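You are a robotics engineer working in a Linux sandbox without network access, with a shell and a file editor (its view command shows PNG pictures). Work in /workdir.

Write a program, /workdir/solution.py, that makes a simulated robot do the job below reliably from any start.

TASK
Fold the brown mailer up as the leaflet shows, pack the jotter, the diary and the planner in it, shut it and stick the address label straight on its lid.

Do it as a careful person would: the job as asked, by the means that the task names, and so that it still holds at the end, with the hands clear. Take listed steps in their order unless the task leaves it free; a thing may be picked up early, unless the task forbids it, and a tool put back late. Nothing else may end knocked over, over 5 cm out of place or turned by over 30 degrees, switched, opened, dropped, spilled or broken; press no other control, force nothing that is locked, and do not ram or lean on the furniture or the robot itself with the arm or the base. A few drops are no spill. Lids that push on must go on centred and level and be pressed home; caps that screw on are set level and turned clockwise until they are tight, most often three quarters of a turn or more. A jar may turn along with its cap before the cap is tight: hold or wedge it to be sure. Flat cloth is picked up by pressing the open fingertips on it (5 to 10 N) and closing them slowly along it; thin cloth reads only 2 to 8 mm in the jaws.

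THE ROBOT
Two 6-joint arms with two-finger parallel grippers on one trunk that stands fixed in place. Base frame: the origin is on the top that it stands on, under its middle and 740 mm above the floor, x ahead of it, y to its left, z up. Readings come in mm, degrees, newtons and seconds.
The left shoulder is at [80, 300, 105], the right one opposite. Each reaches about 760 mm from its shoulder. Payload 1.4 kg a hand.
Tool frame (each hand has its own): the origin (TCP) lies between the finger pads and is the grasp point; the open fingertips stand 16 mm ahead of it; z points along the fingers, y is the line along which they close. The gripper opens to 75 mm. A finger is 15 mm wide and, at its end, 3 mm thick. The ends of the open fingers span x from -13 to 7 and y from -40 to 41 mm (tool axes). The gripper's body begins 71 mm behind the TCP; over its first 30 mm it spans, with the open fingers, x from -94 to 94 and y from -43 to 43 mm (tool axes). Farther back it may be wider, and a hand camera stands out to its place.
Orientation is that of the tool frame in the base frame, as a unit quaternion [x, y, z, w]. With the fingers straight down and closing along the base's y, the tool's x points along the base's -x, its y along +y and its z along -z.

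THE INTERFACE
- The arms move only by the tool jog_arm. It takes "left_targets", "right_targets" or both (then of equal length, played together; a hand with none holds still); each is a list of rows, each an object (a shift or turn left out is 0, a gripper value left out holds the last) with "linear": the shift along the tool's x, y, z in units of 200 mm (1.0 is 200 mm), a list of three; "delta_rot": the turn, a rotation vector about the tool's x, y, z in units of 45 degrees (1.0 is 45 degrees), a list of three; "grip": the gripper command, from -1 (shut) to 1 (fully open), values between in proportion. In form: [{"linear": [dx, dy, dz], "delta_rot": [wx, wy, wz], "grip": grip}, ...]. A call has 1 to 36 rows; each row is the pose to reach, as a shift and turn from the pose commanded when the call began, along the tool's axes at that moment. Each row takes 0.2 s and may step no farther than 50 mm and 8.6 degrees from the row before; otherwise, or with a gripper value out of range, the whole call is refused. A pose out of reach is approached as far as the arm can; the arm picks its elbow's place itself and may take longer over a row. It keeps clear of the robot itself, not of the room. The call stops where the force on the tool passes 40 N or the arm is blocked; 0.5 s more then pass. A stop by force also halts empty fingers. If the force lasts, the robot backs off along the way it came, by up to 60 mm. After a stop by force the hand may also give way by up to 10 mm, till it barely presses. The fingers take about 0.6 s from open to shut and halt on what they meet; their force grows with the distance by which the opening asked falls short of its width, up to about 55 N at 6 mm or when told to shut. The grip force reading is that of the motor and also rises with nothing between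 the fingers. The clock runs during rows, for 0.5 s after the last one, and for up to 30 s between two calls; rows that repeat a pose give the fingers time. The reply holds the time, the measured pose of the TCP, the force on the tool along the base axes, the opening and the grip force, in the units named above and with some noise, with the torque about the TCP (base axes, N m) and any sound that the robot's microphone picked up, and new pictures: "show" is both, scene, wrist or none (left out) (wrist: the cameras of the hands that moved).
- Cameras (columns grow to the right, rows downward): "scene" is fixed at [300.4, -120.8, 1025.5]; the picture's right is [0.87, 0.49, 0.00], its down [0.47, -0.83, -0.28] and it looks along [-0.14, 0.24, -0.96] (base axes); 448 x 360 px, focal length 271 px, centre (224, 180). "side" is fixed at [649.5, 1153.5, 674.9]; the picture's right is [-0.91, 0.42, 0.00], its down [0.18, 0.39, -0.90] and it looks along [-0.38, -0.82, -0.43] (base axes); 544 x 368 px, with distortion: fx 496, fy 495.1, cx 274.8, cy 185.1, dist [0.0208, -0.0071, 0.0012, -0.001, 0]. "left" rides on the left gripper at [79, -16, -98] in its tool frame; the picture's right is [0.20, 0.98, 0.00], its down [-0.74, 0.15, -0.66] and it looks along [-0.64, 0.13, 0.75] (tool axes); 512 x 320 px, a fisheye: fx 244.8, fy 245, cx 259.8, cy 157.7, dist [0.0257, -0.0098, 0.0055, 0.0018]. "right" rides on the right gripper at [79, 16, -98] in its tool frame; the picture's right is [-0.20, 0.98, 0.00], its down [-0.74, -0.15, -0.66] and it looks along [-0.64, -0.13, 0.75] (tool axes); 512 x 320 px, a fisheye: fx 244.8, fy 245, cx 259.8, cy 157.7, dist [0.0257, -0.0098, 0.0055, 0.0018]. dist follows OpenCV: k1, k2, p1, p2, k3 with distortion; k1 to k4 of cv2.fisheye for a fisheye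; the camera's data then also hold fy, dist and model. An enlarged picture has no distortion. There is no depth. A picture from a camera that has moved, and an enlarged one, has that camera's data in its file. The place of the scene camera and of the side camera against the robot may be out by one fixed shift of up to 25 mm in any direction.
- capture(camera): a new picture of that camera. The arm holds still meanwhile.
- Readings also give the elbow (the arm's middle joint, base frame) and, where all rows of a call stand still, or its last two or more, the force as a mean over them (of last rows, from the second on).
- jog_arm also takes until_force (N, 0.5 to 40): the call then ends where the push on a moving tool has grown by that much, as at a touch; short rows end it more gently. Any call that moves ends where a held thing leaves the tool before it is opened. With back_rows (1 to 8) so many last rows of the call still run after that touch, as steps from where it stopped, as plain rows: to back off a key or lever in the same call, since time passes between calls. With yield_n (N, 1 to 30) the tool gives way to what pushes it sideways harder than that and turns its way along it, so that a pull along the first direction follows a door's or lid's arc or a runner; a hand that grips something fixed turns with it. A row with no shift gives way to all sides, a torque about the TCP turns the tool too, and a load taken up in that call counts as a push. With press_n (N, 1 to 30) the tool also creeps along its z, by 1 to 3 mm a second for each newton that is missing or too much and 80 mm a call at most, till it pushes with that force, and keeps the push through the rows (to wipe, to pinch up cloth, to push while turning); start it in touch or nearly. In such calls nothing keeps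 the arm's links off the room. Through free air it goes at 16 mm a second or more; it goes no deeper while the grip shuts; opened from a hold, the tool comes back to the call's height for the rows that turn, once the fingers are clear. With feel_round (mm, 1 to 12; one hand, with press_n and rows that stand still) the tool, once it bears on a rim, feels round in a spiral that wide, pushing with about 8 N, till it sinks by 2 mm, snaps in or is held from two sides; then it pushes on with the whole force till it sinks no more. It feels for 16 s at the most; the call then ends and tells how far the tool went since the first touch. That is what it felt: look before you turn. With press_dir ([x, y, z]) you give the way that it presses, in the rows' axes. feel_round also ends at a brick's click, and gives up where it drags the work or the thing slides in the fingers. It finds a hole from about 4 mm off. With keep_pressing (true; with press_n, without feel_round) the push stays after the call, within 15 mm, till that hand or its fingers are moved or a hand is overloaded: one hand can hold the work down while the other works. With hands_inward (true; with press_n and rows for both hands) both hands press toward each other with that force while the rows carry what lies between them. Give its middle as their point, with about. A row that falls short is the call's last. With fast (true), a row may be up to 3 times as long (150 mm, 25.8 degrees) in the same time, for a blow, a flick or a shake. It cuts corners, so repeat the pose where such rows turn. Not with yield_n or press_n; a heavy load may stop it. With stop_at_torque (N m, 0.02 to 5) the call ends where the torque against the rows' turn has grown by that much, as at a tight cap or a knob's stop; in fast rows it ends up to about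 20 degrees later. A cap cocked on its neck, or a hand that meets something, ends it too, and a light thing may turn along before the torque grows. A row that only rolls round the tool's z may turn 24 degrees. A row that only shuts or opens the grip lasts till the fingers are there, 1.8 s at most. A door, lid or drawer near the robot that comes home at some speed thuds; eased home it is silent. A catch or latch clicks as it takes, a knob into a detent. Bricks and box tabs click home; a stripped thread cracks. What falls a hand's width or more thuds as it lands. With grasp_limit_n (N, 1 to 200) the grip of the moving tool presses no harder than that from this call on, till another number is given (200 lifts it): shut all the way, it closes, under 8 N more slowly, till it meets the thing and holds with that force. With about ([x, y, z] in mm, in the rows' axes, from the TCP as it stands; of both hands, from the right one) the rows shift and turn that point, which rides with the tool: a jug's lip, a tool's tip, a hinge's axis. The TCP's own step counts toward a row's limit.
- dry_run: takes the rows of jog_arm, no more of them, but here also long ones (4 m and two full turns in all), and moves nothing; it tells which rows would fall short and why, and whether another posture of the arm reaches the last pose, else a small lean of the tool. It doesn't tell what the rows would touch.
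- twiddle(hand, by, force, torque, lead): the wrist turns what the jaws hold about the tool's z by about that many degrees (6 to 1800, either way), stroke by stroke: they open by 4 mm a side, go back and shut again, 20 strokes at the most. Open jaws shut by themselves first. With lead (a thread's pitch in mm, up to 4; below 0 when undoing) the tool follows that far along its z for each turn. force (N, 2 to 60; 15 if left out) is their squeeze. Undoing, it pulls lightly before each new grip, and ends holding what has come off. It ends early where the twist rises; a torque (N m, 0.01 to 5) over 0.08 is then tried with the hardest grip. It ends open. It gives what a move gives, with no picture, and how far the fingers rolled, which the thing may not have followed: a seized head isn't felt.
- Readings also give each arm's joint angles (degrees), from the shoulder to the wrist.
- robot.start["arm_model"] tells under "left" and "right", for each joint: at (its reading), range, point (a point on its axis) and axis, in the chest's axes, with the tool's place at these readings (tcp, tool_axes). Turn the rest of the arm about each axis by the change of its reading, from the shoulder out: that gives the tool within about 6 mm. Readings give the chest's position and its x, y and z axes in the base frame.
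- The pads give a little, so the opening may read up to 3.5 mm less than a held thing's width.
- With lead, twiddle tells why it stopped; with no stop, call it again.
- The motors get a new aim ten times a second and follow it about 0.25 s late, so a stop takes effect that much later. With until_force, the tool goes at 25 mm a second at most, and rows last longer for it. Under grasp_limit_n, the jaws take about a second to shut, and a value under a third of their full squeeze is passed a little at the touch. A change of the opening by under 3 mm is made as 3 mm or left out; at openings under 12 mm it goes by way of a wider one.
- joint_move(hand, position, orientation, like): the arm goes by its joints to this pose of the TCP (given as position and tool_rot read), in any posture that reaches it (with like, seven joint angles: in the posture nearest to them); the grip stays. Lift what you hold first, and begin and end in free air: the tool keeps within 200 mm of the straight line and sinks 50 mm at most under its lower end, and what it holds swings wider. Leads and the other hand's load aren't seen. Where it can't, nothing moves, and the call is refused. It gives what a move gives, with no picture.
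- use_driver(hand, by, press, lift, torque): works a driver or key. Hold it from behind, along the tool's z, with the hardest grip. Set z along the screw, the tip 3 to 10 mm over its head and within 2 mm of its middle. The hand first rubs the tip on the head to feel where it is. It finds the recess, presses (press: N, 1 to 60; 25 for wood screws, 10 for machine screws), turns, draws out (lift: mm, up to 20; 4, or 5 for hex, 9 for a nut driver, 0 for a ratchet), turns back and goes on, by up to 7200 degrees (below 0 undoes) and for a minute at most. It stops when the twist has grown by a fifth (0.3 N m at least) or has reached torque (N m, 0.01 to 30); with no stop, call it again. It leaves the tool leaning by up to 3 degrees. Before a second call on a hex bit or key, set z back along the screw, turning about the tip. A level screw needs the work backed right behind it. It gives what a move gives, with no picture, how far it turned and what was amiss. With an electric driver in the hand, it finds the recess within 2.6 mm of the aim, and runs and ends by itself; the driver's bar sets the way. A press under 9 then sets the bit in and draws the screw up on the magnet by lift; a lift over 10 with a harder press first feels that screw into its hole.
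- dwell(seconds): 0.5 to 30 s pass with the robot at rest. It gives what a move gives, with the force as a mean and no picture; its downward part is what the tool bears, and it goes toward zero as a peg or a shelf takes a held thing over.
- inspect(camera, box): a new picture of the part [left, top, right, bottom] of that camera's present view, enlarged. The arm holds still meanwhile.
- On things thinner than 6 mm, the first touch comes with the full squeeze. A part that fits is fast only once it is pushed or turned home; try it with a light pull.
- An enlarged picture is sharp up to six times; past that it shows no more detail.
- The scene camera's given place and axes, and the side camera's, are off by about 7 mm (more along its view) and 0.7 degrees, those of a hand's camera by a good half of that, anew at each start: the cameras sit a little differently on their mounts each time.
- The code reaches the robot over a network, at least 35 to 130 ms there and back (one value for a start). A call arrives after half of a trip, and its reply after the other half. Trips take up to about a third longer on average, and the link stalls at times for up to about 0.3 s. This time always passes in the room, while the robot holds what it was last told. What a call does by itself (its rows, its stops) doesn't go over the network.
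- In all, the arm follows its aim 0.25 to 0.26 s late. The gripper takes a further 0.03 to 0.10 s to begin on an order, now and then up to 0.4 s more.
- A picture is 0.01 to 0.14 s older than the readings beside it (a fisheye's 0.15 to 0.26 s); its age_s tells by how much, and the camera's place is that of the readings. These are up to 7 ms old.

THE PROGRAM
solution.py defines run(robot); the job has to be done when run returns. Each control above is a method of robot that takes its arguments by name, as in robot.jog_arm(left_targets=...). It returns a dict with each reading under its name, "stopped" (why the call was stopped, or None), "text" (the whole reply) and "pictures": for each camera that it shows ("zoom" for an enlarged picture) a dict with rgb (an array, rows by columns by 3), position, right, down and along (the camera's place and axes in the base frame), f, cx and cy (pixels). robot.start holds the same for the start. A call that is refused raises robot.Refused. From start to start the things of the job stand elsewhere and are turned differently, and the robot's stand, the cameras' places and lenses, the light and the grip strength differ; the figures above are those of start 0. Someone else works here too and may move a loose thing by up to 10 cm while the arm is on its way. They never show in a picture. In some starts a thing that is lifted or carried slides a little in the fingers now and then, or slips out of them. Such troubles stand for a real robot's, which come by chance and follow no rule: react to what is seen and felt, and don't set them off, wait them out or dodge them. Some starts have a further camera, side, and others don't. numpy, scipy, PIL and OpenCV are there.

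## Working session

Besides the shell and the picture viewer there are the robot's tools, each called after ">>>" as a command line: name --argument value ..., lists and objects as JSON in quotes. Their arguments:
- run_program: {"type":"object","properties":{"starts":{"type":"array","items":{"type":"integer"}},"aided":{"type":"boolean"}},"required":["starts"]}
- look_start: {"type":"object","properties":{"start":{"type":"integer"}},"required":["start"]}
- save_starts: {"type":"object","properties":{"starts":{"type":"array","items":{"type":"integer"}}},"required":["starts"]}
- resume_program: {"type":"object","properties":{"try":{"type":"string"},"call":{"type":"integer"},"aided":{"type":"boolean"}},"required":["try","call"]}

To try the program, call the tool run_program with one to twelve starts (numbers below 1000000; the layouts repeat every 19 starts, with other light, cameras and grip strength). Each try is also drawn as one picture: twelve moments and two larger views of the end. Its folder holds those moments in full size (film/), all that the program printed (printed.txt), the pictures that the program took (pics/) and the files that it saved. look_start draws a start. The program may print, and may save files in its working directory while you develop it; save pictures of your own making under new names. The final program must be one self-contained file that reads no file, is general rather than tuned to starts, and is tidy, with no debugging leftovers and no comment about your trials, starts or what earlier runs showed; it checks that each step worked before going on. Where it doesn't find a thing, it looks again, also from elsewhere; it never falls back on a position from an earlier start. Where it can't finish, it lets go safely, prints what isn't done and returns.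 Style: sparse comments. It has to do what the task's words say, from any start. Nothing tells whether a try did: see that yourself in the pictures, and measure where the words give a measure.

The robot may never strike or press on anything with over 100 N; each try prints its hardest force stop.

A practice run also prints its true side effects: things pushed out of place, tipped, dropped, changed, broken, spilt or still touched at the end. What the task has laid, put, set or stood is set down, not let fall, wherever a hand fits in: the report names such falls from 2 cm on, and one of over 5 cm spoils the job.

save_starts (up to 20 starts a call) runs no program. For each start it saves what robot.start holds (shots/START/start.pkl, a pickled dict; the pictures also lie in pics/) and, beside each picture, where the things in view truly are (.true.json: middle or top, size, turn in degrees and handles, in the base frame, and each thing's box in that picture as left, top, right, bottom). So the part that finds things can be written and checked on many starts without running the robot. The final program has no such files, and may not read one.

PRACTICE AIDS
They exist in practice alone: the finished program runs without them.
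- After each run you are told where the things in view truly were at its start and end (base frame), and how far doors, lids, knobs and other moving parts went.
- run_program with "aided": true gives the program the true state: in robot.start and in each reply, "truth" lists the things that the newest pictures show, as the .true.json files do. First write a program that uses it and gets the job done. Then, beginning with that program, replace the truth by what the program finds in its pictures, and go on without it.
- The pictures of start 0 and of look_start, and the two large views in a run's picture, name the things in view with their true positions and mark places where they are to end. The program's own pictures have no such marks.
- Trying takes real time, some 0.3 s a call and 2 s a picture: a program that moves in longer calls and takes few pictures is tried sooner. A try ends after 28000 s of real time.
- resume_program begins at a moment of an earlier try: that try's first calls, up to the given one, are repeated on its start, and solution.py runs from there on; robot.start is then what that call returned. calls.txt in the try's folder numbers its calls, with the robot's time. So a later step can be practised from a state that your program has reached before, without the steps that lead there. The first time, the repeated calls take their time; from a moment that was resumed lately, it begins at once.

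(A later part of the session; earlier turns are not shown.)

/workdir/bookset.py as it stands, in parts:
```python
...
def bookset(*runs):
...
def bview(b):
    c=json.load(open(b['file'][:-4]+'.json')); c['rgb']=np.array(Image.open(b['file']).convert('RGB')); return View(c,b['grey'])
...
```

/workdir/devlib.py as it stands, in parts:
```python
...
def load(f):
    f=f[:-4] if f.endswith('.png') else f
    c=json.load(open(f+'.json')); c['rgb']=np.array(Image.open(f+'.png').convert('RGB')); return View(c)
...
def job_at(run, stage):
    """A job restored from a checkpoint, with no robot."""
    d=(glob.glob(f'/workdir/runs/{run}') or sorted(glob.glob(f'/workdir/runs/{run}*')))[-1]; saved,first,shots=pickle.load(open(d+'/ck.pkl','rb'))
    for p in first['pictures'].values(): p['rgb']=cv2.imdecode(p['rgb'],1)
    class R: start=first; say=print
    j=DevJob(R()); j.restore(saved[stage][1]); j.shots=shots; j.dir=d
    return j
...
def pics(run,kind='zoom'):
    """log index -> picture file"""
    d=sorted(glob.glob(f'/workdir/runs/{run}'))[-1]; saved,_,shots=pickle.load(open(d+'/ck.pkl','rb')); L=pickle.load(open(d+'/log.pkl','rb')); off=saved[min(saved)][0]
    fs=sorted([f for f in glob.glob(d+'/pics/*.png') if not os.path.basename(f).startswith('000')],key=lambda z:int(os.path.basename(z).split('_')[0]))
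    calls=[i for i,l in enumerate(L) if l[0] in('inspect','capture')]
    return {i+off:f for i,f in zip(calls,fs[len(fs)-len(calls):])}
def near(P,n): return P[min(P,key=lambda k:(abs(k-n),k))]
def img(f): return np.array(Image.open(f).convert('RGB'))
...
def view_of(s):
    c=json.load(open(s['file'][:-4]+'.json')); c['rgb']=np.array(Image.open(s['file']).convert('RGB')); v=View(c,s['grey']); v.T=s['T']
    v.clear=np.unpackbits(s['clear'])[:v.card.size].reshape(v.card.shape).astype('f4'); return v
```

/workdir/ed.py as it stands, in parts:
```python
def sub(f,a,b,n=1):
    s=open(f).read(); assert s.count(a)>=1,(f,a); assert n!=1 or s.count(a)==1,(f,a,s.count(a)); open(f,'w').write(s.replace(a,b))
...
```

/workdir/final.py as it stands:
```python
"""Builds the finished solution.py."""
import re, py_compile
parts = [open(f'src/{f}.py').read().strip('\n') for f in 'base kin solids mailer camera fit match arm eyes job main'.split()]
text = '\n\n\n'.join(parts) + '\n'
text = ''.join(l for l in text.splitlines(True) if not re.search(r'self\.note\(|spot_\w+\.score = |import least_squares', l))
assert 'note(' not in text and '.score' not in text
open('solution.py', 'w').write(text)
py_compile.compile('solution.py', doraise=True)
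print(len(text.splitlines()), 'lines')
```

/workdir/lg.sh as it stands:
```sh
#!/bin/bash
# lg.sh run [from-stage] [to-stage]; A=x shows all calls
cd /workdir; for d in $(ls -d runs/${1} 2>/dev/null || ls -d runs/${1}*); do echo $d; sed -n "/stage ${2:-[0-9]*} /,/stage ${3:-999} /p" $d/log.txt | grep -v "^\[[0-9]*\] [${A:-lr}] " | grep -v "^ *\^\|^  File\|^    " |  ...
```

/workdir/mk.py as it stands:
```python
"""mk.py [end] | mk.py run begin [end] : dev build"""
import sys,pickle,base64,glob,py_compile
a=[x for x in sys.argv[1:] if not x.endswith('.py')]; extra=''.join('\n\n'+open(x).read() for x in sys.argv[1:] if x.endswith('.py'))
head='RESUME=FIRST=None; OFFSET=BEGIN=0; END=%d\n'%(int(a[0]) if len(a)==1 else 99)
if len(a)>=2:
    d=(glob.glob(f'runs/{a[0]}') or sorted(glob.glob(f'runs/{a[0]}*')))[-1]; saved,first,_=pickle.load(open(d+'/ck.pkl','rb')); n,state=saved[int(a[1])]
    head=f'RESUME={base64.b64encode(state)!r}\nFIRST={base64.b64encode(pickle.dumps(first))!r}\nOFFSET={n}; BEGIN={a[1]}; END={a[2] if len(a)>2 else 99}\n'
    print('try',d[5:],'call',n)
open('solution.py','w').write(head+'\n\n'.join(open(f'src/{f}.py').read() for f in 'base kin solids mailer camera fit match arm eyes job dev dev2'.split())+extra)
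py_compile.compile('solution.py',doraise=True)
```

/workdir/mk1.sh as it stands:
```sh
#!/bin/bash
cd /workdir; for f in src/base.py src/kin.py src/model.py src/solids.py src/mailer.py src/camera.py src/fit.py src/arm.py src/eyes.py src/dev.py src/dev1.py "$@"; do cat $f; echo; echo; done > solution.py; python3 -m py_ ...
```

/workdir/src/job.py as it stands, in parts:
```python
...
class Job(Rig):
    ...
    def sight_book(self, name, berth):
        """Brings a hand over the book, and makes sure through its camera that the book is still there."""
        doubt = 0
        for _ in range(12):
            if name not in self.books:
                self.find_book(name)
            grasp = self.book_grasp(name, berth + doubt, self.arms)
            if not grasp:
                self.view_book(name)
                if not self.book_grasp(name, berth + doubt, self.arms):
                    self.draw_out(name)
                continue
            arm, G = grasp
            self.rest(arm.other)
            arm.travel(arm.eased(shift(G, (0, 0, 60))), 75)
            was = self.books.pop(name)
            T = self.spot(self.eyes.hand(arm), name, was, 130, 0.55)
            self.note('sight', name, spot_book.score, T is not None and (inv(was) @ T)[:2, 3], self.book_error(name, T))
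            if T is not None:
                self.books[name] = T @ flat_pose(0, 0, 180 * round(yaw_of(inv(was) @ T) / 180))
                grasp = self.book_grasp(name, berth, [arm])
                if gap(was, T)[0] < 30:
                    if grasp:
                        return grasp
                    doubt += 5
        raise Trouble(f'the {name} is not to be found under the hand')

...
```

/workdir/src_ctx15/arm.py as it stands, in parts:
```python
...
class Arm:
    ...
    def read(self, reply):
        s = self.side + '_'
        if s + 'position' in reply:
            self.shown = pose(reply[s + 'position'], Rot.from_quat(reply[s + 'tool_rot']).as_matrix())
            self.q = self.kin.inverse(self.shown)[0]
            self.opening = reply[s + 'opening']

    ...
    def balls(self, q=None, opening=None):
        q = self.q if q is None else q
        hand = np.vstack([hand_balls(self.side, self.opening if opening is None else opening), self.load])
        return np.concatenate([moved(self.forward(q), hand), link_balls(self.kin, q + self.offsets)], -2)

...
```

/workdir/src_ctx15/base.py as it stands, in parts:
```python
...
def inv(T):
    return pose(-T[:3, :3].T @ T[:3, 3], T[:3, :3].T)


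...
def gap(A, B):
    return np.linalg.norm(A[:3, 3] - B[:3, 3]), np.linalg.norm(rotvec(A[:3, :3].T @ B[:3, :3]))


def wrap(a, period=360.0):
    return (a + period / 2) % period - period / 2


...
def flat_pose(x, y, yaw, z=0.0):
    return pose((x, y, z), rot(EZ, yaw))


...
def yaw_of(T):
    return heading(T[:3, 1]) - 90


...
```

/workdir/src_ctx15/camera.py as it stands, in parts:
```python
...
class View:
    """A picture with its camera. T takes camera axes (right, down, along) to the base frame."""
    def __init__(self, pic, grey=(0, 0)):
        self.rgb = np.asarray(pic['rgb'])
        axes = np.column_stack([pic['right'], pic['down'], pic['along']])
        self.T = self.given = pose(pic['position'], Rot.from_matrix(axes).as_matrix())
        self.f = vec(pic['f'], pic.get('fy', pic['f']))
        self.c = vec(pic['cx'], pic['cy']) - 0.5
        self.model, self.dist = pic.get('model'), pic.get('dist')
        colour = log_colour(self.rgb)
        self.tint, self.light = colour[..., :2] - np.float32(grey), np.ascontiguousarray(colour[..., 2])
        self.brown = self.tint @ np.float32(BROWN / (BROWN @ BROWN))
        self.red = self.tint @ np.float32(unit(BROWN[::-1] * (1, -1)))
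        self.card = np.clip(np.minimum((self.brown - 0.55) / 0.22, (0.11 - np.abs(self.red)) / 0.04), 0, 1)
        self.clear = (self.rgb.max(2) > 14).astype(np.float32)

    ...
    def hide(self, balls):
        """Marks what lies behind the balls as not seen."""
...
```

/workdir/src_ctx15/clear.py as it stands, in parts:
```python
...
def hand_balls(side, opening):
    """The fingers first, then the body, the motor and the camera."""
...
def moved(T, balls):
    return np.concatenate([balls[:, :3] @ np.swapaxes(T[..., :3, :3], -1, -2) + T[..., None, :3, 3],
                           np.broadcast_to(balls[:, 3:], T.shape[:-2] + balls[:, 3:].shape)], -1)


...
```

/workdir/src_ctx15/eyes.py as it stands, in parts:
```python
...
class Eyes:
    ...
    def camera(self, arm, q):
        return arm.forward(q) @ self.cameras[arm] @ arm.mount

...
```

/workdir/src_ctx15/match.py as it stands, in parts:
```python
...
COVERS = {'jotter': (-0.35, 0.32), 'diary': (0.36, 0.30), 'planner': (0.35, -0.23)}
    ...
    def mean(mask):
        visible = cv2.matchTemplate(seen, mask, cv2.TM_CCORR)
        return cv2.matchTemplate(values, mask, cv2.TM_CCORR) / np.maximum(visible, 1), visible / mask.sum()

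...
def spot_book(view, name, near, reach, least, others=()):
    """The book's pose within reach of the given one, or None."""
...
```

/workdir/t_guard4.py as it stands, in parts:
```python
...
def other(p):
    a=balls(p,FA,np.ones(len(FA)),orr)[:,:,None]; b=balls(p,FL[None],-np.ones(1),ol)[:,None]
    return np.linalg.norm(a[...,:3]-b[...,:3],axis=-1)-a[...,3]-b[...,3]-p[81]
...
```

View /workdir/v/a.png

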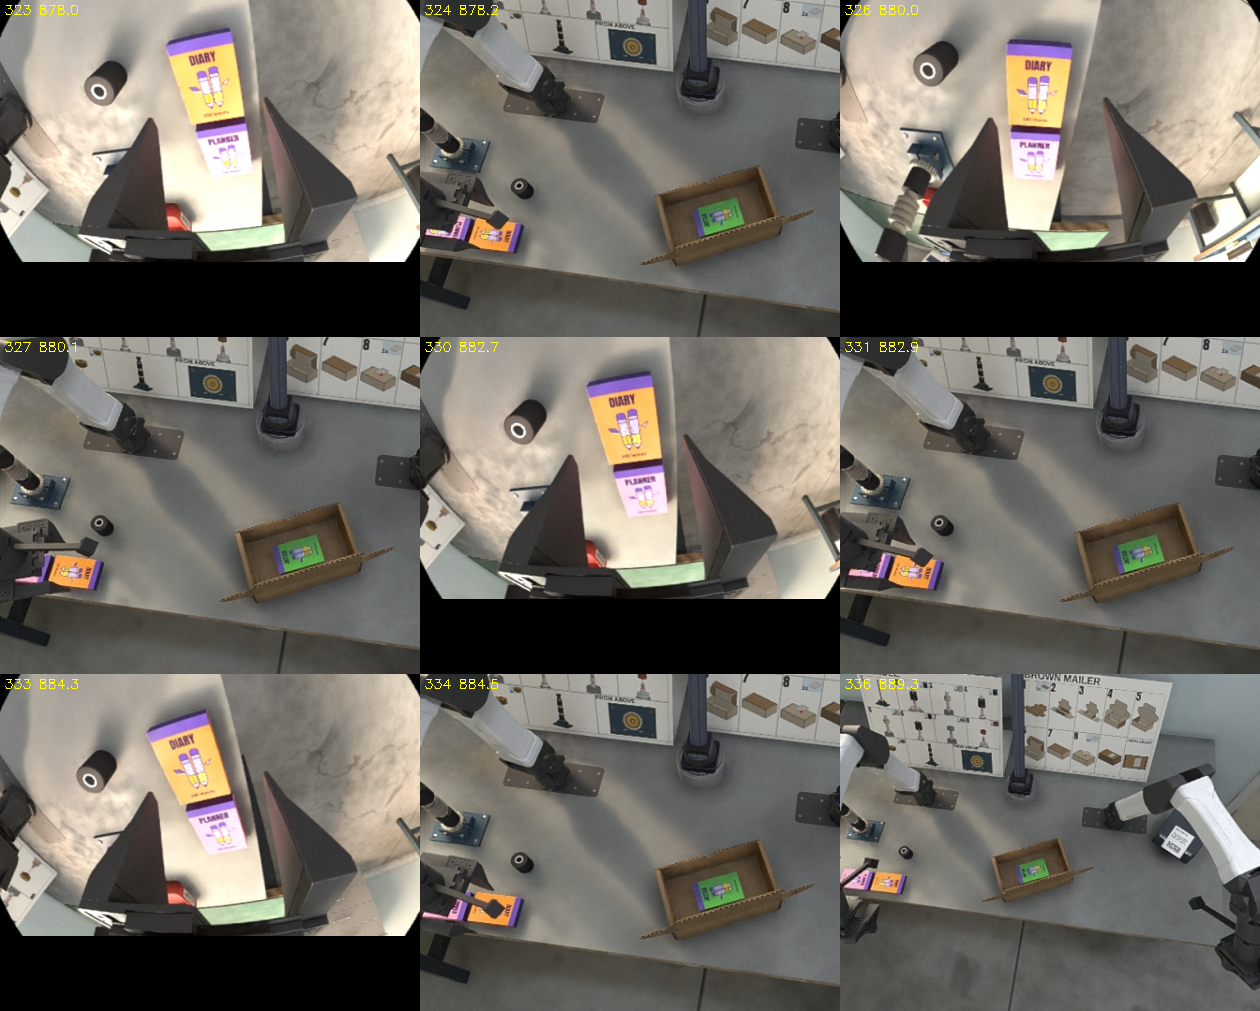

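```bash
cd /workdir; cat bookset.py; cat src/eyes.py | sed -n 1,60p; cat > e1.py <<'E'
from devlib import *
P=pics('088_start164'); im=img(near(P,322)); print(near(P,322),im.shape)
for n,(x,y) in dict(diary=(280,100),diary2=(235,130),spine=(245,48),planner=(258,200),planner2=(292,185),table=(270,245),table2=(190,120),floor=(400,100)).items(): print(n,im[y-1:y+2,x-1:x+2].reshape(-1,3).mean(0))
j=job_at('088_start164',19); print(j.eyes.grey)
E
python3 e1.py
```

```text
from devlib import *
import re
def bookset(*runs):
    out=[]
    for run in runs:
      for d in sorted(glob.glob(f'/workdir/runs/{run}*')):
        if not os.path.exists(d+'/ck.pkl'): continue
        saved,first,shots=pickle.load(open(d+'/ck.pkl','rb')); L=pickle.load(open(d+'/log.pkl','rb')); off=saved[min(saved)][0]
        if off: continue
        P=pics(os.path.basename(d))
        grey={k:colour_cast(cv2.imdecode(p['rgb'],1)) for k,p in first['pictures'].items()}
        for line in open(d+'/log.txt'):
            m=re.match(r'\[(\d+)\] # (find|view|sight|packed) (\w+) ([-0-9.e]+)',line)
            if not m: continue
            n=max(k for k in P if k<=int(m[1])); r=L[n][2]
            truth={t['name']:t for t in r.get('truth') or []}
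            cam=L[n][1]['camera']
            out.append(dict(run=os.path.basename(d),n=n,kind=m[2],name=m[3],score=float(m[4]),file=P[n],grey=grey[cam],cam=cam,truth=truth,line=line))
    return out
def bview(b):
    c=json.load(open(b['file'][:-4]+'.json')); c['rgb']=np.array(Image.open(b['file']).convert('RGB')); return View(c,b['grey'])
if __name__=='__main__':
    B=bookset('079','080','081','083'); pickle.dump(B,open('v/books.pkl','wb')); print(len(B)); print(B[0]['truth'].get('jotter'),list(B[0]['truth']))
    D=sorted([b for b in B if b['name']=='diary'],key=lambda b:b['score'])[:24]
    ims=[]
    for b in D:
        im=cv2.resize(img(b['file']),(300,220),interpolation=cv2.INTER_AREA); cv2.putText(im,f"{b['run'][2:]} {b['n']} {b['kind']} {b['score']:.2f}",(3,14),0,.45,(255,255,0),1); ims.append(im)
    save(tile(ims,5))
ARM_ERRORS = np.array([1, 1.5, 1.5, 2, 3, 4, 7, 7, 5, 0.5, 0.8, 3, 3, 7, 0.4, 0.4, 0.4])
SCENE_ERRORS = vec(15, 15, 18, 0.7, 0.7, 0.7)


class Eyes:
    def __init__(self, rig):
        self.rig, pictures = rig, rig.start['pictures']
        self.grey = {name: colour_cast(pic['rgb']) for name, pic in pictures.items()}
        self.wide, self.scene_fix = View(pictures['scene']), np.eye(4)
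        self.cameras = {arm: inv(arm.shown) @ View(pictures[arm.side]).T for arm in rig.arms}
        self.fixed = np.vstack([[(0, 0, 10, 58)], [(0, 0, z, 38) for z in range(30, 800, 35)], *rig.columns.values()])

    def scene(self, points=None, border=25, margin=8):
        """The scene camera's picture, enlarged around the points."""
        if points is None:
            pic = self.rig.call('capture', camera='scene')['pictures']['scene']
        else:
            uv = self.wide.project(points, self.scene_fix @ self.wide.T)
            size = vec(*self.wide.card.shape[::-1])
            half = size * np.clip(((np.ptp(uv, axis=0) + border * self.wide.f / 500) / size).max(), 1 / 6, 1) / 2
            centre = np.clip((uv.min(0) + uv.max(0)) / 2, half, size - half)
            box = np.r_[centre - half, centre + half].round().astype(int).tolist()
            pic = self.rig.call('inspect', camera='scene', box=box)['pictures']['zoom']
        view = View(pic, self.grey['scene'])
        view.T = self.scene_fix @ view.given
        view.hide(np.vstack([self.fixed] + [arm.balls() + (0, 0, 0, margin) for arm in self.rig.arms]))
        return view

    def hand(self, arm):
        view = View(self.rig.call('capture', camera=arm.side)['pictures'][arm.side], self.grey[arm.side])
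        view.arm, view.q, view.T = arm, arm.q, self.camera(arm, arm.q)
        own = moved(arm.T, hand_balls(arm.side, arm.opening)[:26]) + (0, 0, 0, 3)
        view.hide(np.vstack([self.fixed, own, arm.other.balls() + (0, 0, 0, 8)]))
        return view

    def camera(self, arm, q):
        return arm.forward(q) @ self.cameras[arm] @ arm.mount

    def postures(self, arm, point, slants, scatter, above=(0, 0), aside=0):
        """Free postures in which the hand camera sees the point, so many degrees off the picture's middle."""
        random = np.random.default_rng(0)
        angles = random.uniform((0, slants[0], 0, 200, -scatter, -scatter), (360, slants[1], 360, 400, scatter, scatter), (20000, 6))
        C = np.tile(np.eye(4), (len(angles), 1, 1))
        C[:, :3, :3] = Rot.from_euler('ZYZ', angles[:, :3], degrees=True).as_matrix() @ DOWN
        C[:, :3, 3] = point + np.c_[angles[:, 4:], np.zeros(len(C))] - angles[:, 3:4] * C[:, :3, 2]
        off = random.uniform((-aside, above[0]), (aside, above[1]), (len(C), 2))
        C[:, :3, :3] = C[:, :3, :3] @ Rot.from_euler('YX', -off, degrees=True).as_matrix()
        T = C @ inv(self.cameras[arm])
        q, margin = arm.solve(T)
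        q = q[(margin > 8) & (T[:, 2, 3] > 70) & (T[:, 2, 2] < 0) & (T[:, 0, 3] > 170) & (C[:, 2, 3] > 130)][:400]
        return q[arm.clearance(q, self.rig.solids()) > 38] if len(q) else q

    def peer(self, arm, points, slants=(0, 55), aside=45):
        """The hand camera's pictures of these places."""
        for point in points:
            for q in sorted(self.postures(arm, point, slants, 0, (12, 22), aside), key=lambda q: np.linalg.norm((q - arm.q) * arm.SPEED))[:3]:
                try:
                    arm.travel(arm.forward(q), 75)
                except Trouble:
                    continue
/workdir/runs/088_start164/pics/370_right.png (320, 512, 3)
diary [255.  230.1 125.3]
diary2 [255.  239.  133.6]
spine [165.  124.  245.8]
planner [253.4 253.6 254.1]
planner2 [255.  253.2 255. ]
table [254.9 254.2 239.8]
table2 [207.4 196.9 181.3]
floor [135.8 131.4 124. ]
{'scene': array([-0.,  0.], dtype=float32), 'right': array([0.1, 0.1], dtype=float32), 'left': array([0., 0.], dtype=float32), 'side': array([-0., -0.], dtype=float32)}
```

```bash
cd /workdir; cat t_y.py | head -60; ls -t *.py | head -20; nproc
```

```text
from devlib import *
S=pickle.load(open('v/looks2.pkl','rb')); ims=[]
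for s in S:
    if (s['run'],s['n']) not in (('081_start43',360),('080_start25',484),('080_start22',345),('085_start126',405)): continue
    v=view_of(s); M,folds=s['before']; v.card=card_mask(v,M,folds,True); print(s['stage'],where(M),where(s['M']),misfit(v,*s['got']))
    ims+=[overlay(v,v.T,*s['got']),np.uint8(v.card*200*v.clear+55*(1-v.clear))]
save(tile([cv2.resize(i,(380,305)) for i in ims],4))
e1.py
solution.py
t_x.py
t_y.py
bookset.py
fp.py
final_082.py
final.py
mk.py
devlib.py
pics.py
ed.py
t_look.py
lookset.py
tabs.py
t_bk.py
rehearse.py
t_lean.py
t_gaps.py
t_guard5.py
2
```

```bash
cd /workdir; cat > bk2.py <<'E'
"""builds v/books2.pkl: every book look of these runs, with the true camera pose from the log's truth"""
from bookset import *
out=[]
for run in ('080','081','085','086','088'):
  B=bookset(run); jobs={}
  for b in B:
    t=b['truth'].get(b['name'])
    if b['run'] not in jobs:
        try: jobs[b['run']]=job_at(b['run'],2), pickle.load(open(f"runs/{b['run']}/log.pkl",'rb'))
        except Exception as e: jobs[b['run']]=None
    if not jobs[b['run']]: continue
    j,L=jobs[b['run']]; v=bview(b)
    for k in range(b['n'],-1,-1):
        if 'left_position' in L[k][2]:
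            for a in j.arms: a.read(L[k][2])
            break
    if b['cam']=='scene':
        v.T=j.eyes.scene_fix@v.given; v.hide(np.vstack([j.eyes.fixed]+[a.balls()+(0,0,0,8) for a in j.arms]))
    else:
        arm=j.left if b['cam']=='left' else j.right; v.T=j.eyes.camera(arm,arm.q)
        v.hide(np.vstack([j.eyes.fixed, moved(arm.T, hand_balls(arm.side, arm.opening)[:26]) + (0, 0, 0, 3), arm.other.balls() + (0, 0, 0, 8)]))
    books={n:j.gauge@flat_pose(*t['centre'][:2],t['yaw'],t['centre'][2]-8) for n,t in b['truth'].items() if n in COVERS}
    out.append({k:b[k] for k in ('run','n','kind','name','score','file','grey','cam')}|dict(T=v.T,clear=np.packbits(v.clear>.5),books=books))
pickle.dump(out,open('v/books2.pkl','wb')); print(len(out))
E
time python3 bk2.py
cat > t_bk2.py <<'E'
from devlib import *
B=[b for b in pickle.load(open('v/books2.pkl','rb')) if b['cam']!='scene' and b['name'] in b['books']]
res=[]
for b in B:
    v=view_of(b); t=b['books'][b['name']]
    T=spot_book(v,b['name'],t@flat_pose(9,-7,0),60,0.0,[T for n,T in b['books'].items() if n!=b['name']])
    e=inv(t)@T if T is not None else None
    res.append((spot_book.score,b['run'],b['n'],b['name'],b['kind'],(v.rgb[...,0]>248).mean(),None if e is None else (round(e[0,3]),round(e[1,3]),round(wrap(2*yaw_of(e))/2))))
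pickle.dump(res,open(sys.argv[1],'wb'))
print(len(res))
for r in sorted(res)[:34]: print('%.2f'%r[0],*r[1:5],'%.2f'%r[5],r[6])
E
time python3 t_bk2.py v/r0.pkl
```

```text
923
465
0.19 088_start164 442 diary sight 0.05 None
0.19 088_start164 404 diary sight 0.09 None
0.19 088_start164 330 diary sight 0.05 None
0.19 088_start164 344 diary sight 0.09 None
0.20 088_start164 358 diary sight 0.05 None
0.20 088_start164 390 diary sight 0.07 None
0.20 088_start164 428 diary sight 0.06 None
0.20 088_start164 454 diary sight 0.06 None
0.21 088_start164 323 diary sight 0.17 None
0.21 088_start164 465 diary sight 0.06 None
0.21 088_start164 457 diary sight 0.06 None
0.21 088_start164 451 diary sight 0.09 None
0.21 088_start164 387 diary sight 0.08 None
0.21 088_start164 401 diary sight 0.09 None
0.21 088_start164 379 diary sight 0.08 None
0.21 088_start164 326 diary sight 0.10 None
0.21 088_start164 352 diary sight 0.05 None
0.21 088_start164 439 diary sight 0.06 None
0.21 088_start164 398 diary sight 0.07 None
0.21 088_start164 333 diary sight 0.08 None
0.21 088_start164 341 diary sight 0.06 None
0.21 088_start164 376 diary sight 0.09 None
0.21 088_start164 361 diary sight 0.06 None
0.21 088_start164 347 diary sight 0.11 None
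0.22 088_start164 338 diary sight 0.05 None
0.22 088_start164 462 diary sight 0.09 None
0.22 088_start164 431 diary sight 0.04 None
0.22 088_start164 436 diary sight 0.09 None
0.22 088_start164 384 diary sight 0.12 None
0.23 088_start164 425 diary sight 0.07 None
0.23 088_start164 355 diary sight 0.05 None
0.24 088_start164 373 diary sight 0.05 None
0.24 088_start164 448 diary sight 0.05 None
0.25 088_start164 393 diary sight 0.06 None
real	0m43.639s
user	0m41.778s
sys	0m1.350s

real	0m38.183s
user	0m38.230s
sys	0m0.108s
```

```bash
cd /workdir; cat > t_bk2.py <<'E'
from devlib import *
B=[b for b in pickle.load(open('v/books2.pkl','rb')) if b['cam']!='scene' and b['name'] in b['books'] and not (b['run']=='088_start164' and b['n']>335)]
def gained(s,g):
    c=json.load(open(s['file'][:-4]+'.json')); im=np.array(Image.open(s['file']).convert('RGB')); c['rgb']=np.uint8(np.clip(im*float(g),0,255)); v=View(c,s['grey']); v.T=s['T']
    v.clear=np.unpackbits(s['clear'])[:v.card.size].reshape(v.card.shape).astype('f4'); return v
for g in map(float,sys.argv[1:]):
  res=[]
  for b in B[::1 if g==1 else 3]:
    v=gained(b,g); t=b['books'][b['name']]
    T=spot_book(v,b['name'],t@flat_pose(9,-7,0),60,0.0,[T for n,T in b['books'].items() if n!=b['name']])
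    e=inv(t)@T if T is not None else None
    res.append((spot_book.score,b['run'],b['n'],b['name'],b['kind'],(v.rgb[...,0]>248).mean(),None if e is None else (round(e[0,3]),round(e[1,3]),round(wrap(2*yaw_of(e))/2))))
  print('gain',g,len(res),{n:(sum(r[0]<.55 for r in res if r[3]==n),sum(r[0]>=.55 and (abs(r[6][0])>7 or abs(r[6][1])>9 or abs(r[6][2])>7) for r in res if r[3]==n)) for n in COVERS})
  if g==1:
    for r in sorted(res)[:12]: print('%.2f'%r[0],*r[1:5],'%.2f'%r[5],r[6])
E
python3 t_bk2.py 1 1.3 1.6 0.6
cat > e1.py <<'E'
from ed import *
sub('src/camera.py','''        self.clear = (self.rgb''','''        burnt = (self.rgb[..., 0] > 245) & (self.rgb.min(2) < 230) & (np.abs(self.tint[..., 1] - 0.12) > 0.2)
        self.tint[burnt, 0] = np.maximum(self.tint[burnt, 0], 1.3 * np.abs(self.tint[burnt, 1]))  # red beyond the camera's range
        self.clear = (self.rgb''')
E
python3 e1.py; python3 t_bk2.py 1 1.3 1.6 0.6
```

```text
gain 1.0 433 {'jotter': (np.int64(0), 2), 'diary': (np.int64(5), np.int64(7)), 'planner': (np.int64(0), 15)}
0.19 088_start164 330 diary sight 0.05 None
0.21 088_start164 323 diary sight 0.17 None
0.21 088_start164 326 diary sight 0.10 None
0.21 088_start164 333 diary sight 0.08 None
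0.54 085_start128 302 diary sight 0.07 (8, 1, 0)
0.55 081_start40 73 planner view 0.00 (-4, -10, 2)
0.60 085_start135 70 planner view 0.00 (-2, -9, 0)
0.61 080_start23 82 planner view 0.00 (1, -8, 2)
0.61 080_start20 287 jotter sight 0.01 (4, -1, 2)
0.63 085_start61 67 planner view 0.00 (-7, -9, 0)
0.63 085_start118 75 planner view 0.00 (-7, -10, 0)
0.64 088_start156 82 planner view 0.00 (-6, -7, 0)
gain 1.3 145 {'jotter': (np.int64(0), 2), 'diary': (np.int64(4), np.int64(2)), 'planner': (np.int64(5), np.int64(7))}
gain 1.6 145 {'jotter': (np.int64(0), 1), 'diary': (np.int64(13), np.int64(1)), 'planner': (np.int64(13), np.int64(6))}
gain 0.6 145 {'jotter': (np.int64(0), 2), 'diary': (np.int64(1), np.int64(0)), 'planner': (np.int64(0), 8)}
gain 1.0 433 {'jotter': (np.int64(0), 2), 'diary': (np.int64(0), 7), 'planner': (np.int64(0), 15)}
0.55 081_start40 73 planner view 0.00 (-4, -10, 2)
0.60 085_start135 70 planner view 0.00 (-2, -9, 0)
0.61 080_start23 82 planner view 0.00 (1, -8, 2)
0.61 080_start20 287 jotter sight 0.01 (4, -1, 2)
0.63 085_start61 67 planner view 0.00 (-7, -9, 0)
0.63 085_start118 75 planner view 0.00 (-7, -10, 0)
0.64 088_start156 82 planner view 0.00 (-6, -7, 0)
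0.64 080_start23 78 planner view 0.00 (-7, -7, 0)
0.64 081_start46 76 planner view 0.00 (-2, -7, -2)
0.65 086_start142 83 planner view 0.00 (1, 1, 0)
0.66 081_start46 68 planner view 0.00 (-2, -10, 0)
0.67 080_start27 91 planner view 0.00 (13, -23, -88)
gain 1.3 145 {'jotter': (np.int64(0), 2), 'diary': (np.int64(0), 1), 'planner': (np.int64(4), np.int64(6))}
gain 1.6 145 {'jotter': (np.int64(0), 1), 'diary': (np.int64(2), np.int64(2)), 'planner': (np.int64(8), np.int64(8))}
gain 0.6 145 {'jotter': (np.int64(0), 2), 'diary': (np.int64(1), np.int64(0)), 'planner': (np.int64(0), 8)}
```

```bash
cd /workdir; cat > e1.py <<'E'
from ed import *
sub(J,"        doubt = 0\n","        doubt, unseen = 0, []\n")
sub(J,'''            if T is not None:
                self.books[name] = T @ flat_pose(0, 0, 180 * round''','''            if T is None:  # the hand's camera may be dazzled: a place where the book has been found again counts
                T = next((P for P in unseen if gap(was, P)[0] < 22), None)
                unseen.append(was)
            if T is not None:
                self.books[name] = T @ flat_pose(0, 0, 180 * round''')
E
python3 e1.py; cat src/fit.py; sed -n 60,106p src/eyes.py
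```

```text
def silhouette(view, C, M, folds, shrink):
    """The mailer as the camera at C would see it, in a picture made so many times smaller."""
    h, w = view.card.shape
    image = np.zeros((h, w), np.uint8)
    for name, T in panel_poses(M, folds).items():
        uv = np.clip(view.project(apply(T, CORNERS[name]), C), -2e3, 2e3)
        cv2.fillPoly(image, [np.round(uv * 16).astype(np.int32)], 255, cv2.LINE_AA, 4)
    return reduced(image, shrink).astype(np.float32) / 255


def reduced(image, shrink):
    return cv2.resize(image, None, fx=1 / shrink, fy=1 / shrink, interpolation=cv2.INTER_AREA)


def glow(view):
    """Sunlit card throws brown light on the table. Unlike card, that fades into the grey without an edge."""
    brown = cv2.GaussianBlur(view.brown, (0, 0), 1.5)
    even = np.uint8(np.hypot(*np.gradient(brown)) < 0.027)
    table = even & cv2.erode(np.uint8(brown < 0.62), np.ones((9, 9)))
    for _ in range(80):
        table = even & cv2.dilate(table, None)
    return cv2.dilate(table, None)


def enclosed(mask):
    mask = np.uint8(mask)
    return np.float32(cv2.drawContours(mask, cv2.findContours(mask, cv2.RETR_EXTERNAL, cv2.CHAIN_APPROX_SIMPLE)[0], -1, 1, -1))


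def card_mask(view, M, folds, filled):
    """Once the mailer is filled, the books and the label are holes in the brown, which a hand may border on."""
    card = view.card * (1 - glow(view))
    if not filled:
        return card
    expected = silhouette(view, view.T, M, folds, 1)
    card = np.maximum(card, expected * (np.abs(view.red) > 0.11))
    return np.max([card, enclosed(card > 0.6), expected * enclosed((card > 0.6) | (view.clear < 0.5))], 0)


def align(view, state, n, blurs=(20, 10, 4)):
    """Lays the silhouette on the brown in the picture. state(u) gives camera, mailer and folds for n unit errors."""
    u = np.zeros(n)
    for blur in blurs:
        shrink = max(2, blur // 2)
        card, clear = reduced(view.card, shrink), reduced(view.clear, shrink)

        def errors(u):
            image = (silhouette(view, *state(u), shrink) - card) * clear
            return np.r_[cv2.GaussianBlur(image, (0, 0), blur / shrink).ravel() * shrink / 8, 0.5 * u]

        u = descend(errors, u, 8, 0.05 + blur / 100)
    return u


def descend(errors, u, rounds, step):
    e = errors(u)
    for _ in range(rounds):
        J = np.column_stack([(errors(u + d) - e) / step for d in step * np.eye(len(u))])
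        move = -np.linalg.solve(J.T @ J, J.T @ e)
        trials = [(errors(u + k * move), k) for k in (0.5, 1, 2)]
        better, k = min(trials, key=lambda t: t[0] @ t[0])
        if better @ better >= e @ e:
            break
        u, e = u + k * move, better
        if np.abs(k * move).max() < 0.02:
            break
    return u


def misfit(view, M, folds):
    """The share of the mailer's silhouette on which picture and model disagree."""
    model, clear = silhouette(view, view.T, M, folds, 2), reduced(view.clear, 2)
    near = cv2.dilate(model, np.ones((21, 21)))
    return ((np.abs(model - reduced(view.card, 2)) * near * clear).sum() + 300) / ((model * clear).sum() + 300)


def first_card(poses, eye, P):
    """How far beyond each point the ray from the eye first meets card: below 0 in front of it, inf for none."""
    rays = P - eye
    length = np.linalg.norm(rays, axis=1)
    nearest = np.full(len(P), np.inf)
    for name, T in poses.items():
        e, d = apply(inv(T), eye), rays @ T[:3, :3]
        t = (CARD / 2 - e[2]) / np.where(np.abs(d[:, 2]) < 1e-6, 1e-6, d[:, 2])
        hit = inside(PANELS[name][3], e + t[:, None] * d) & (t > 0)
        nearest = np.where(hit, np.minimum(nearest, (t - 1) * length), nearest)
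    return nearest


class Edges:
    """The mailer's outline against what is not card, as expected in a view and as found there."""

    def __init__(self, view, C, M, folds, reach):
        self.view, eye, poses = view, C[:3, 3], panel_poses(M, folds)
        local, owner, P, N, along = [], [], [], [], []
        for i, (name, T) in enumerate(poses.items()):
            points, normals, _ = RIMS[name]
            e = apply(inv(T), eye)
            points = points + np.outer((((e - points) * normals).sum(1) > 0) != (e[2] > CARD / 2), CARD * EZ)
            local.append(points)
            owner += [i] * len(points)
            P.append(apply(T, points))
            N.append(normals @ T[:3, :3].T)
            along.append(np.cross(normals, EZ) @ T[:3, :3].T)
        local, owner, P, N, along = np.vstack(local), np.array(owner), np.vstack(P), np.vstack(N), np.vstack(along)
        out = np.cross(along, P - eye)
        out *= (np.sign((out * N).sum(1)) / np.linalg.norm(out, axis=1))[:, None]
        keep = np.isinf(first_card(poses, eye, P + 2.5 * out)) & np.isinf(first_card(poses, eye, P + 6 * out))
        keep &= np.isfinite(first_card(poses, eye, P - 5 * out))
        uv = view.project(P, C)
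        n = view.project(P + along, C) - uv
        n = n[:, ::-1] * (1, -1) / (np.linalg.norm(n, axis=1)[:, None] + 1e-9)
        n *= np.sign(((view.project(P + out, C) - uv) * n).sum(1))[:, None]
        keep &= view.sample(view.clear, uv[:, None] + np.array([-4, 0, 4])[:, None] * n[:, None]).min(1) > 0.9
        self.expected, t = int(keep.sum()), np.arange(-reach - 2, reach + 2.1, 0.5)
        line = uv[:, None] + t[:, None] * n[:, None]
        brown = view.sample(view.brown, line)
        brown = np.clip(brown, -0.2, np.maximum(1.3, brown[:, -6:].mean(1, keepdims=True) + 0.9))
        drop, t = (brown[:, :-8] - brown[:, 8:]) * (view.sample(view.clear, line[:, 4:-4]) > 0.9), t[4:-4]
        at = (drop * (1 - 0.3 * (t / reach) ** 2)).argmax(1)
        peak = drop[np.arange(len(at)), at]
        weight = np.maximum(drop - 0.6 * peak[:, None], 0) * (np.abs(t - t[at, None]) < 3) + 1e-9
        keep &= peak > 0.35
        self.found = (uv + ((weight * t).sum(1) / weight.sum(1))[:, None] * n)[keep]
        self.local, self.owner, self.normals = local[keep], owner[keep], n[keep]

    def errors(self, C, poses):
        """In pixels."""
        T = np.array(list(poses.values()))[self.owner]
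        P = np.einsum('nij,nj->ni', T[:, :3, :3], self.local) + T[:, :3, 3]
        return ((self.view.project(P, C) - self.found) * self.normals).sum(1)


def tamed(e, scale):
    return np.sign(e) * scale * np.sqrt(np.log1p((e / scale) ** 2))


def refine(view, state, u, reaches=(8, 4, 3)):
    for reach in reaches:
        edges = Edges(view, *state(u), reach)

        def errors(u):
            C, M, folds = state(u)
            return np.r_[tamed(edges.errors(C, panel_poses(M, folds)), reach / 4) / 2, u]

        u = descend(errors, u, 5, 0.002)
    C, M, folds = state(u)
    edges.good = int((np.abs(edges.errors(C, panel_poses(M, folds))) < 1.3).sum())
    return u, edges


def nudged(T, u):
    return pose(T[:3, 3] + u[:3], from_rotvec(u[3:]) @ T[:3, :3])


def fit_mailer(view, M, folds, slack, loose):
    """The misfit, pose and folds of the mailer in a picture. slack (six figures) and loose (by crease) tell how far they may be out."""
    spread, start = np.r_[slack, list(loose.values())], np.array([folds.get(name, 0.0) for name in loose])
    axes = np.eye(len(spread))

    def state(u):
        d = u * spread
        return view.T, M @ pose(d[:3], from_rotvec(d[3:6])), {**folds, **dict(zip(loose, start + d[6:]))}

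    def aligned(u, which, blurs):
        return u + align(view, lambda v: state(u + v @ axes[which]), len(axes[which]), blurs) @ axes[which]

    if slack[0] > 20:
        guesses = [aligned(turn * axes[5], [0, 1, 5], (40, 20, 8)) for turn in (0, -1.5, 1.5)]
        guesses = [min(guesses, key=lambda u: misfit(view, *state(u)[1:]))]
    else:
        guesses = [0 * spread, aligned(0 * spread, [0, 1, 5], (8, 4))]
    guesses += [aligned(guesses[-1] + turn * axes[6:7].sum(0), spread > 4, (8, 4)) for turn in (0, -1.5, 1.5)[:3 if spread[6:].max(initial=0) > 4 else 1]]
    fits = []
    for u, edges in (refine(view, state, u) for u in guesses):
        miss = misfit(view, *state(u)[1:])
        fits.append((miss - 0.1 * edges.good / (edges.expected + 10), miss, *state(u)[1:]))
    return min(fits, key=lambda fit: fit[0])[1:]
                    continue
                yield self.hand(arm)
                break

    def viewpoints(self, arm, point, count):
        """Poses, as unlike as may be, from which the hand camera looks down at the blank."""
        q = self.postures(arm, point, (0, 65), 70)
        picked = [arm.q]
        for _ in range(min(count, len(q))):
            picked.append(q[np.linalg.norm((q[:, None] - picked) * (2, 1, 1, 1, 1, 0.5), axis=2).min(1).argmax()])
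        todo, at = picked[1:], arm.q
        while todo:
            at = todo.pop(int(np.argmin([np.linalg.norm((p - at) * arm.SPEED) for p in todo])))
            yield arm.forward(at)

    def adjust(self, M, scene, sights, u):
        """Fits the errors of both arms and of the cameras so that all pictures of the flat blank agree."""
        def take(u):
            for arm, p in zip(self.rig.arms, u[:34].reshape(2, -1) * ARM_ERRORS):
                arm.offsets, arm.mount = p[:6], pose(p[11:14], from_rotvec(p[14:]))
                arm.place = pose(arm.kin.foot + p[6:9], from_rotvec((*p[9:11], 0))) @ pose(-arm.kin.foot)
            self.scene_fix = nudged(scene.view.given, u[34:40] * SCENE_ERRORS) @ inv(scene.view.given)
            return M @ flat_pose(*u[40:] * (50, 50, 10))

        def errors(u):
            poses = dict.fromkeys(PANELS, take(u))
            parts = [e.errors(self.camera(e.view.arm, e.view.q), poses) for e in sights]
            return np.concatenate([tamed(e, 2) / 5 for e in parts]
                                  + [tamed(scene.errors(self.scene_fix @ scene.view.given, poses), 1) / 1.5, u])

        u = descend(errors, u, 12, 0.002)
        return u, take(u)

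    def table_edge(self, views):
        """Where, ahead of the robot, all pictures show a straight border in the table's plane."""
        xs, ys = np.arange(280.0, 480.0), np.arange(-250.0, 500.0, 5)
        best = []
        for slant in np.linspace(-0.024, 0.024, 9):
            grid = np.stack(np.broadcast_arrays(xs[:, None] + slant * (ys - 100), ys, 0.0), -1)
            score = np.zeros(len(xs) - 4)
            for view in views:
                uv = view.project(grid)
                light, seen = view.sample(view.light, uv), view.sample(view.clear * (view.card < 0.3), uv) > 0.9
                step = np.clip(light[4:] - light[:-4], -0.15, 0.15) * (seen[4:] & seen[:-4])
                score += np.abs(step.reshape(len(score), -1, 10).sum(2)).sum(1)
            best.append(((score - np.median(score)).max(), xs[score.argmax() + 2]))
        return max(best)[1]
```

```bash
cd /workdir; cat > st.sh <<'E'
#!/bin/bash
# st.sh RUN: calls per stage, marking the ones above the usual
cd /workdir; python3 - $1 <<'P'
import sys,glob,re,numpy as np
R={}
for d in sorted(glob.glob(f'runs/{sys.argv[1]}*')):
    t=open(d+'/log.txt').read(); m=[(int(b),int(a),c) for a,b,c in re.findall(r'\[(\d+)\] #### stage (\d+) (\w+)',t)]
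    end=int(re.findall(r'^\[(\d+)\]',t,re.M)[-1]); R[d[5:]]={(s,c):(m[i+1][1] if i+1<len(m) else end)-n for i,(s,n,c) in enumerate(m)}
med={k:np.median([r[k] for r in R.values() if k in r]) for r in R.values() for k in r}
for d,r in R.items():
    t=open(f'runs/{d}/log.txt').read(); st=re.findall(r'# stuck \S+ (.*) t',t); lid=re.findall(r'# lid (\d+)',t)
    print(d[4:],' '.join(f'{k[0]}{k[1]}+{n-med[k]:.0f}' for k,n in r.items() if n>med[k]*1.15+3),'| lid',*lid,'|',*st)
P
E
chmod +x st.sh; ./st.sh 088; ./st.sh 086
```

```text
start156 1clear_table+20 2raise_front+12 | lid 87 | (3,2,0) -2
start157  | lid 91 | (0,-3,0) -1
start158 1clear_table+10 2raise_front+27 | lid 91 | (0,0,0) 1
start159  | lid 91 | (-3,-2,0) 1
start160 1clear_table+16 | lid 91 | (1,-0,0) -2
start161  | lid 87 | (-2,2,0) 1
start162 2raise_front+10 | lid 92 | (1,1,0) -1
start163  | lid 110 | (-3,-5,0) 1
start164 16roll_side+10 19pack+135 | lid |
start165  | lid 91 | (-3,-2,0) 1
start166  | lid 89 | (-1,2,0) 1
start167 19pack+11 | lid 94 | (4,3,0) -1
start140  | lid 91 | (-1,-2,0) 0
start141 1clear_table+38 2raise_front+10 | lid 87 | (1,-1,0) -1
start142 1clear_table+23 10roll_side+6 | lid 88 | (1,0,0) 1
start143  | lid 91 | (-1,1,0) -1
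start144 1clear_table+16 2raise_front+10 | lid 91 | (-2,1,0) 1
start146 18pack+16 19pack+342 | lid |
start148 19pack+13 | lid 88 | (-2,-3,0) -1
start149 2raise_front+36 | lid 91 | (0,1,0) 1
start151 16roll_side+10 | lid 93 | (-3,-4,0) 3
start153 10roll_side+9 | lid 91 | (-5,-0,0) 1
start155 1clear_table+14 | lid 91 | (-3,-1,0) 1
start57 1clear_table+10 2raise_front+16 | lid 93 | (3,2,0) -3
```

```bash
cd /workdir; W=130 ./lg.sh 088_start158 2 3;  W=130 ./lg.sh 086_start149 2 3; W=130 ./lg.sh 088_start167 19 20; awk '/#### stage 16/,/#### stage 17/' runs/088_start164/log.txt | cut -c1-120 | sed -n 2,24p
```

```text
runs/088_start158
[93] stage 2 raise_front 23:46:45
[95] look (213,151,0) 32  | m5 err (0,-0,-0) -0 
[105] look (186,99,0) 13  | m6 err (0,0,-0) -1 
[113] look (257,151,0) 15  | m8 err (1,-1,-0) -1 
[123] look (201,154,0) -7  | m5 err (0,-0,-0) -1 
[129] look (301,163,0) -5  | m10 err (0,-1,-0) -0 
[139] look (260,178,0) -20  | m6 err (1,-1,-0) -0 
[145] look (325,159,0) -20  | m9 err (1,-1,-0) -0 
[151] look (333,161,0) -20  | m9 err (1,-1,-0) -1 
[156] in place 5.83 5.84 0.0
[164] look (336,168,0) -20 f=66 | m5 err (1,-1,-0) -1 
[164] stage 3 set_front 23:48:13
runs/086_start149
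[82] stage 2 raise_front 23:12:41
[84] look (212,162,0) -3  | m5 err (-0,-0,-0) 0 
[90] look (291,157,0) 10  | m8 err (0,0,-0) 0 
[96] look (271,157,0) 10  | m7 err (0,0,-0) 0 
[107] look (214,164,1) -13  | m5 err (0,0,-1) 0 
[113] look (298,158,0) -7  | m8 err (-0,1,-0) 0 
[122] look (253,162,0) -19  | m5 err (-1,0,-0) 0 
[128] look (316,152,0) -14  | m7 err (0,1,-0) 0 
[137] look (301,161,0) -21  | m5 err (0,0,-0) 0 
[144] look (331,155,0) -21  | m7 err (0,1,-0) 0 
[149] in place 5.08 5.07 0.3
[158] look (332,159,0) -21 f=65 | m5 err (-0,0,-0) 0 
[158] stage 3 set_front 23:14:20
runs/088_start167
[291] stage 19 pack['diary', 1] 23:53:56
[292] look (274,81,0) -155 b=89 l=-9 t+=84 | m6 err (-2,-1,-0) -0 
[295] sight diary 0.84 [-1.5, -1.5] (11,-1,0) -180
[302] look (274,81,0) -155 b=89 l=-9 t+=84 | m6 err (-2,-1,-0) -0 
[303] packed diary 0.12 False
[304] find diary 0.77 (1,-3,0) 179
[308] sight diary 0.87 [-9.0, -3.0] (10,-1,0) -179
[314] in place 13.57 13.76 0.9
[319] look (274,82,0) -155 b=89 l=-9 t+=84 | m6 err (-2,-1,-0) -0 
[320] packed diary 0.85 (-3,-4,0) 0
[320] stage 20 pack['planner', 2] 23:54:34
[267] # look 268 was (275,153,0) 170 t0,0 is (275,153,0) 170 t-0,0 f=90 fe+=99 fe-=90 b=89 l=-7 be-=90 o-=90 t-=82 i-=98
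[268] r 765.3 [282, -81, 74] e [54, -45, 6] 13 F [0, 0, -2] o 0.0 
[269] r 767.6 [229, -37, 67] e [1, -1, -1] 0 F [0, 1, 0] o 0.0 
[270] r 770.6 [244, 55, 111] e [0, -3, -3] 1 F [-1, -2, 0] o 0.0 
[271] r 773.1 [244, 41, 83] e [3, -2, 0] 0 F [-2, -2, 2] o 52.9 
[272] r 780.4 [250, 63, 44] e [3, 1, 7] 1 F [0, 0, 14] o 11.1 
[273] r 781.5 [251, 61, 44] e [4, -1, 7] 1 F [0, 0, 13] o 8.4 
[274] r 783.0 [251, 61, 44] e [4, -1, 7] 1 F [0, 1, 14] o 8.4 
[275] r 785.6 [249, 59, 36] e [2, -3, 17] 1 F [-2, -2, 33] o 8.6 
[276] r 786.6 [250, 63, 21] e [3, 1, 1] 1 F [0, -1, 1] o 19.7 
[277] ! 788.7 [249, 62, 37] e [2, 0, 0] 0 F [-2, -4, 0] o 11.1 {'stopped': 'stopped in row 4 (right hand): the held thin
[278] r 789.5 [249, 62, 37] e [2, 0, 0] 0 F [-1, -1, -1] o 8.4 
[279] r 791.0 [248, 62, 37] e [2, 0, 0] 0 F [0, 0, 0] o 8.9 
[280] r 793.6 [249, 62, 31] e [2, 0, 12] 1 F [-1, -2, 20] o 8.9 
[281] r 794.6 [247, 61, 21] e [0, -1, 2] 1 F [0, 0, 2] o 20.0 
[282] ! 797.5 [249, 63, 39] e [2, 1, 1] 0 F [0, 1, 1] o 9.2 {'stopped': 'stopped in row 8 (right hand): the held thing l
[283] r 798.5 [248, 63, 39] e [1, 1, 1] 0 F [0, 1, 1] o 8.4 
[284] r 800.0 [248, 63, 39] e [1, 1, 1] 0 F [0, 1, 0] o 9.2 
[285] ! 802.6 [249, 62, 27] e [2, 0, 8] 1 F [-1, -1, 12] o 9.2 {'heard': 'click, click'}
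[286] r 803.6 [247, 61, 20] e [0, -1, 0] 1 F [0, 1, 0] o 20.2 
[287] r 805.5 [248, 62, 107] e [1, 0, 0] 1 F [1, -1, -1] o 20.2 
[288] l 806.7 [229, 231, 46] e [0, 1, 2] 1 F [0, 0, 0] o 52.1 
[289] l 808.1 [232, 249, 95] e [-1, 0, 0] 1 F [-1, -1, -3] o 52.1 
```

```bash
cd /workdir; awk '/#### stage 19/,/#### stage 20/' runs/088_start167/log.txt | cut -c1-190 | sed -n 3,24p; grep "gauge\|sight\|calib" runs/088_start167/log.txt | cut -c1-100; grep -h "# sight" runs/08[568]_*/log.txt | grep -v False | grep -o "([-0-9]*,[-0-9]*,0)" | tr -d '()' | awk -F, '{a=($1<0?-$1:$1); h[a]++} END{for(k in h) print k,h[k]}' | sort -n | tr '\n' ';'
```

```text
[293] r 832.8 [498, -270, 191] e [-2, 0, 1] 0 F [-1, 0, 0] o 74.9 
[294] r 841.0 [303, -320, 79] e [1, 0, 0] 0 F [2, -1, 0] o 74.9 
[295] # sight diary 0.8482234 [-1.5, -1.5] (11,-1,0) -180 t0,0
[296] r 842.2 [300, -321, 65] e [-1, 0, 1] 0 F [0, 0, 2] o 74.9 
[297] r 844.4 [300, -321, 19] e [-1, 0, 0] 0 F [2, 0, 0] o 74.9 
[298] r 845.6 [299, -321, 19] e [-1, 1, 0] 1 F [-2, 0, 0] o 0.0 
[299] r 846.5 [299, -321, 19] e [-1, 1, 0] 1 F [0, -1, -1] o 14.9 
[300] r 848.3 [301, -321, 104] e [0, 0, 0] 1 F [-1, 1, -2] o 14.9 
[301] r 855.2 [498, -270, 190] e [-2, 0, 0] 1 F [-4, 1, -2] o 14.9 
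[302] # look 303 was (275,83,0) -155 t0,0 is (274,81,0) -155 t0,-0 b=89 l=-9 be+=90 o+=90 t+=84 | m6 err (-2,-1,-0) -0 t-0,0 
[303] # packed diary 0.122467905 False
[304] # find diary 0.7772015 (1,-3,0) 179 t0,0
[305] r 857.1 [499, -269, 191] e [-1, 1, 1] 1 F [-1, 0, -2] o 74.9 
[306] r 866.4 [288, -249, 82] e [6, 3, 3] 10 F [1, 0, 1] o 74.9 
[307] r 867.6 [283, -254, 79] e [1, -2, 0] 1 F [1, 0, 0] o 74.9 
[308] # sight diary 0.8721494 [-9.0, -3.0] (10,-1,0) -179 t0,0
[309] r 868.8 [272, -254, 64] e [-1, 1, 0] 1 F [1, 0, 1] o 74.9 
[310] r 870.9 [273, -254, 20] e [0, 1, 1] 0 F [-2, 0, 1] o 74.9 
[311] r 872.4 [273, -254, 19] e [0, 1, 0] 0 F [0, 0, 0] o 53.1 
[312] r 880.3 [229, 40, 103] e [-44, -40, -1] 13 F [-2, -3, 0] o 53.1 
[313] r 882.2 [273, 81, 105] e [0, 1, 1] 1 F [0, -1, 0] o 53.1 
[314] # in place 13.57685 13.766025 0.9
[42] # calibration 15 350.0
[42] # gauge (4,1,0) 1 t0,0
[49] # sight jotter 0.8357714 [-5.5, 4.0] (-5,2,0) -1 t0,0
[60] # sight diary 0.838611 [0.0, -1.0] (2,1,0) -1 t0,0
[73] # sight planner 0.8191428 [0.0, 5.5] (1,3,0) 1 t0,0
[277] # sight jotter 0.83437204 [-2.5, 1.5] (8,-1,0) -180 t0,0
[295] # sight diary 0.8482234 [-1.5, -1.5] (11,-1,0) -180 t0,0
[308] # sight diary 0.8721494 [-9.0, -3.0] (10,-1,0) -179 t0,0
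[325] # sight planner 0.85628486 [0.0, -5.5] (8,2,0) -180 t0,0
-0 17;0 14;1 61;2 53;3 43;4 30;5 15;6 6;7 3;8 4;9 1;10 2;11 2;12 1;
```

```bash
cd /workdir
python3 final.py && python3 -m pyflakes solution.py 2>/dev/null; wc -l solution.py; python3 mk.py
```

```text
1981 lines
1981 solution.py
```

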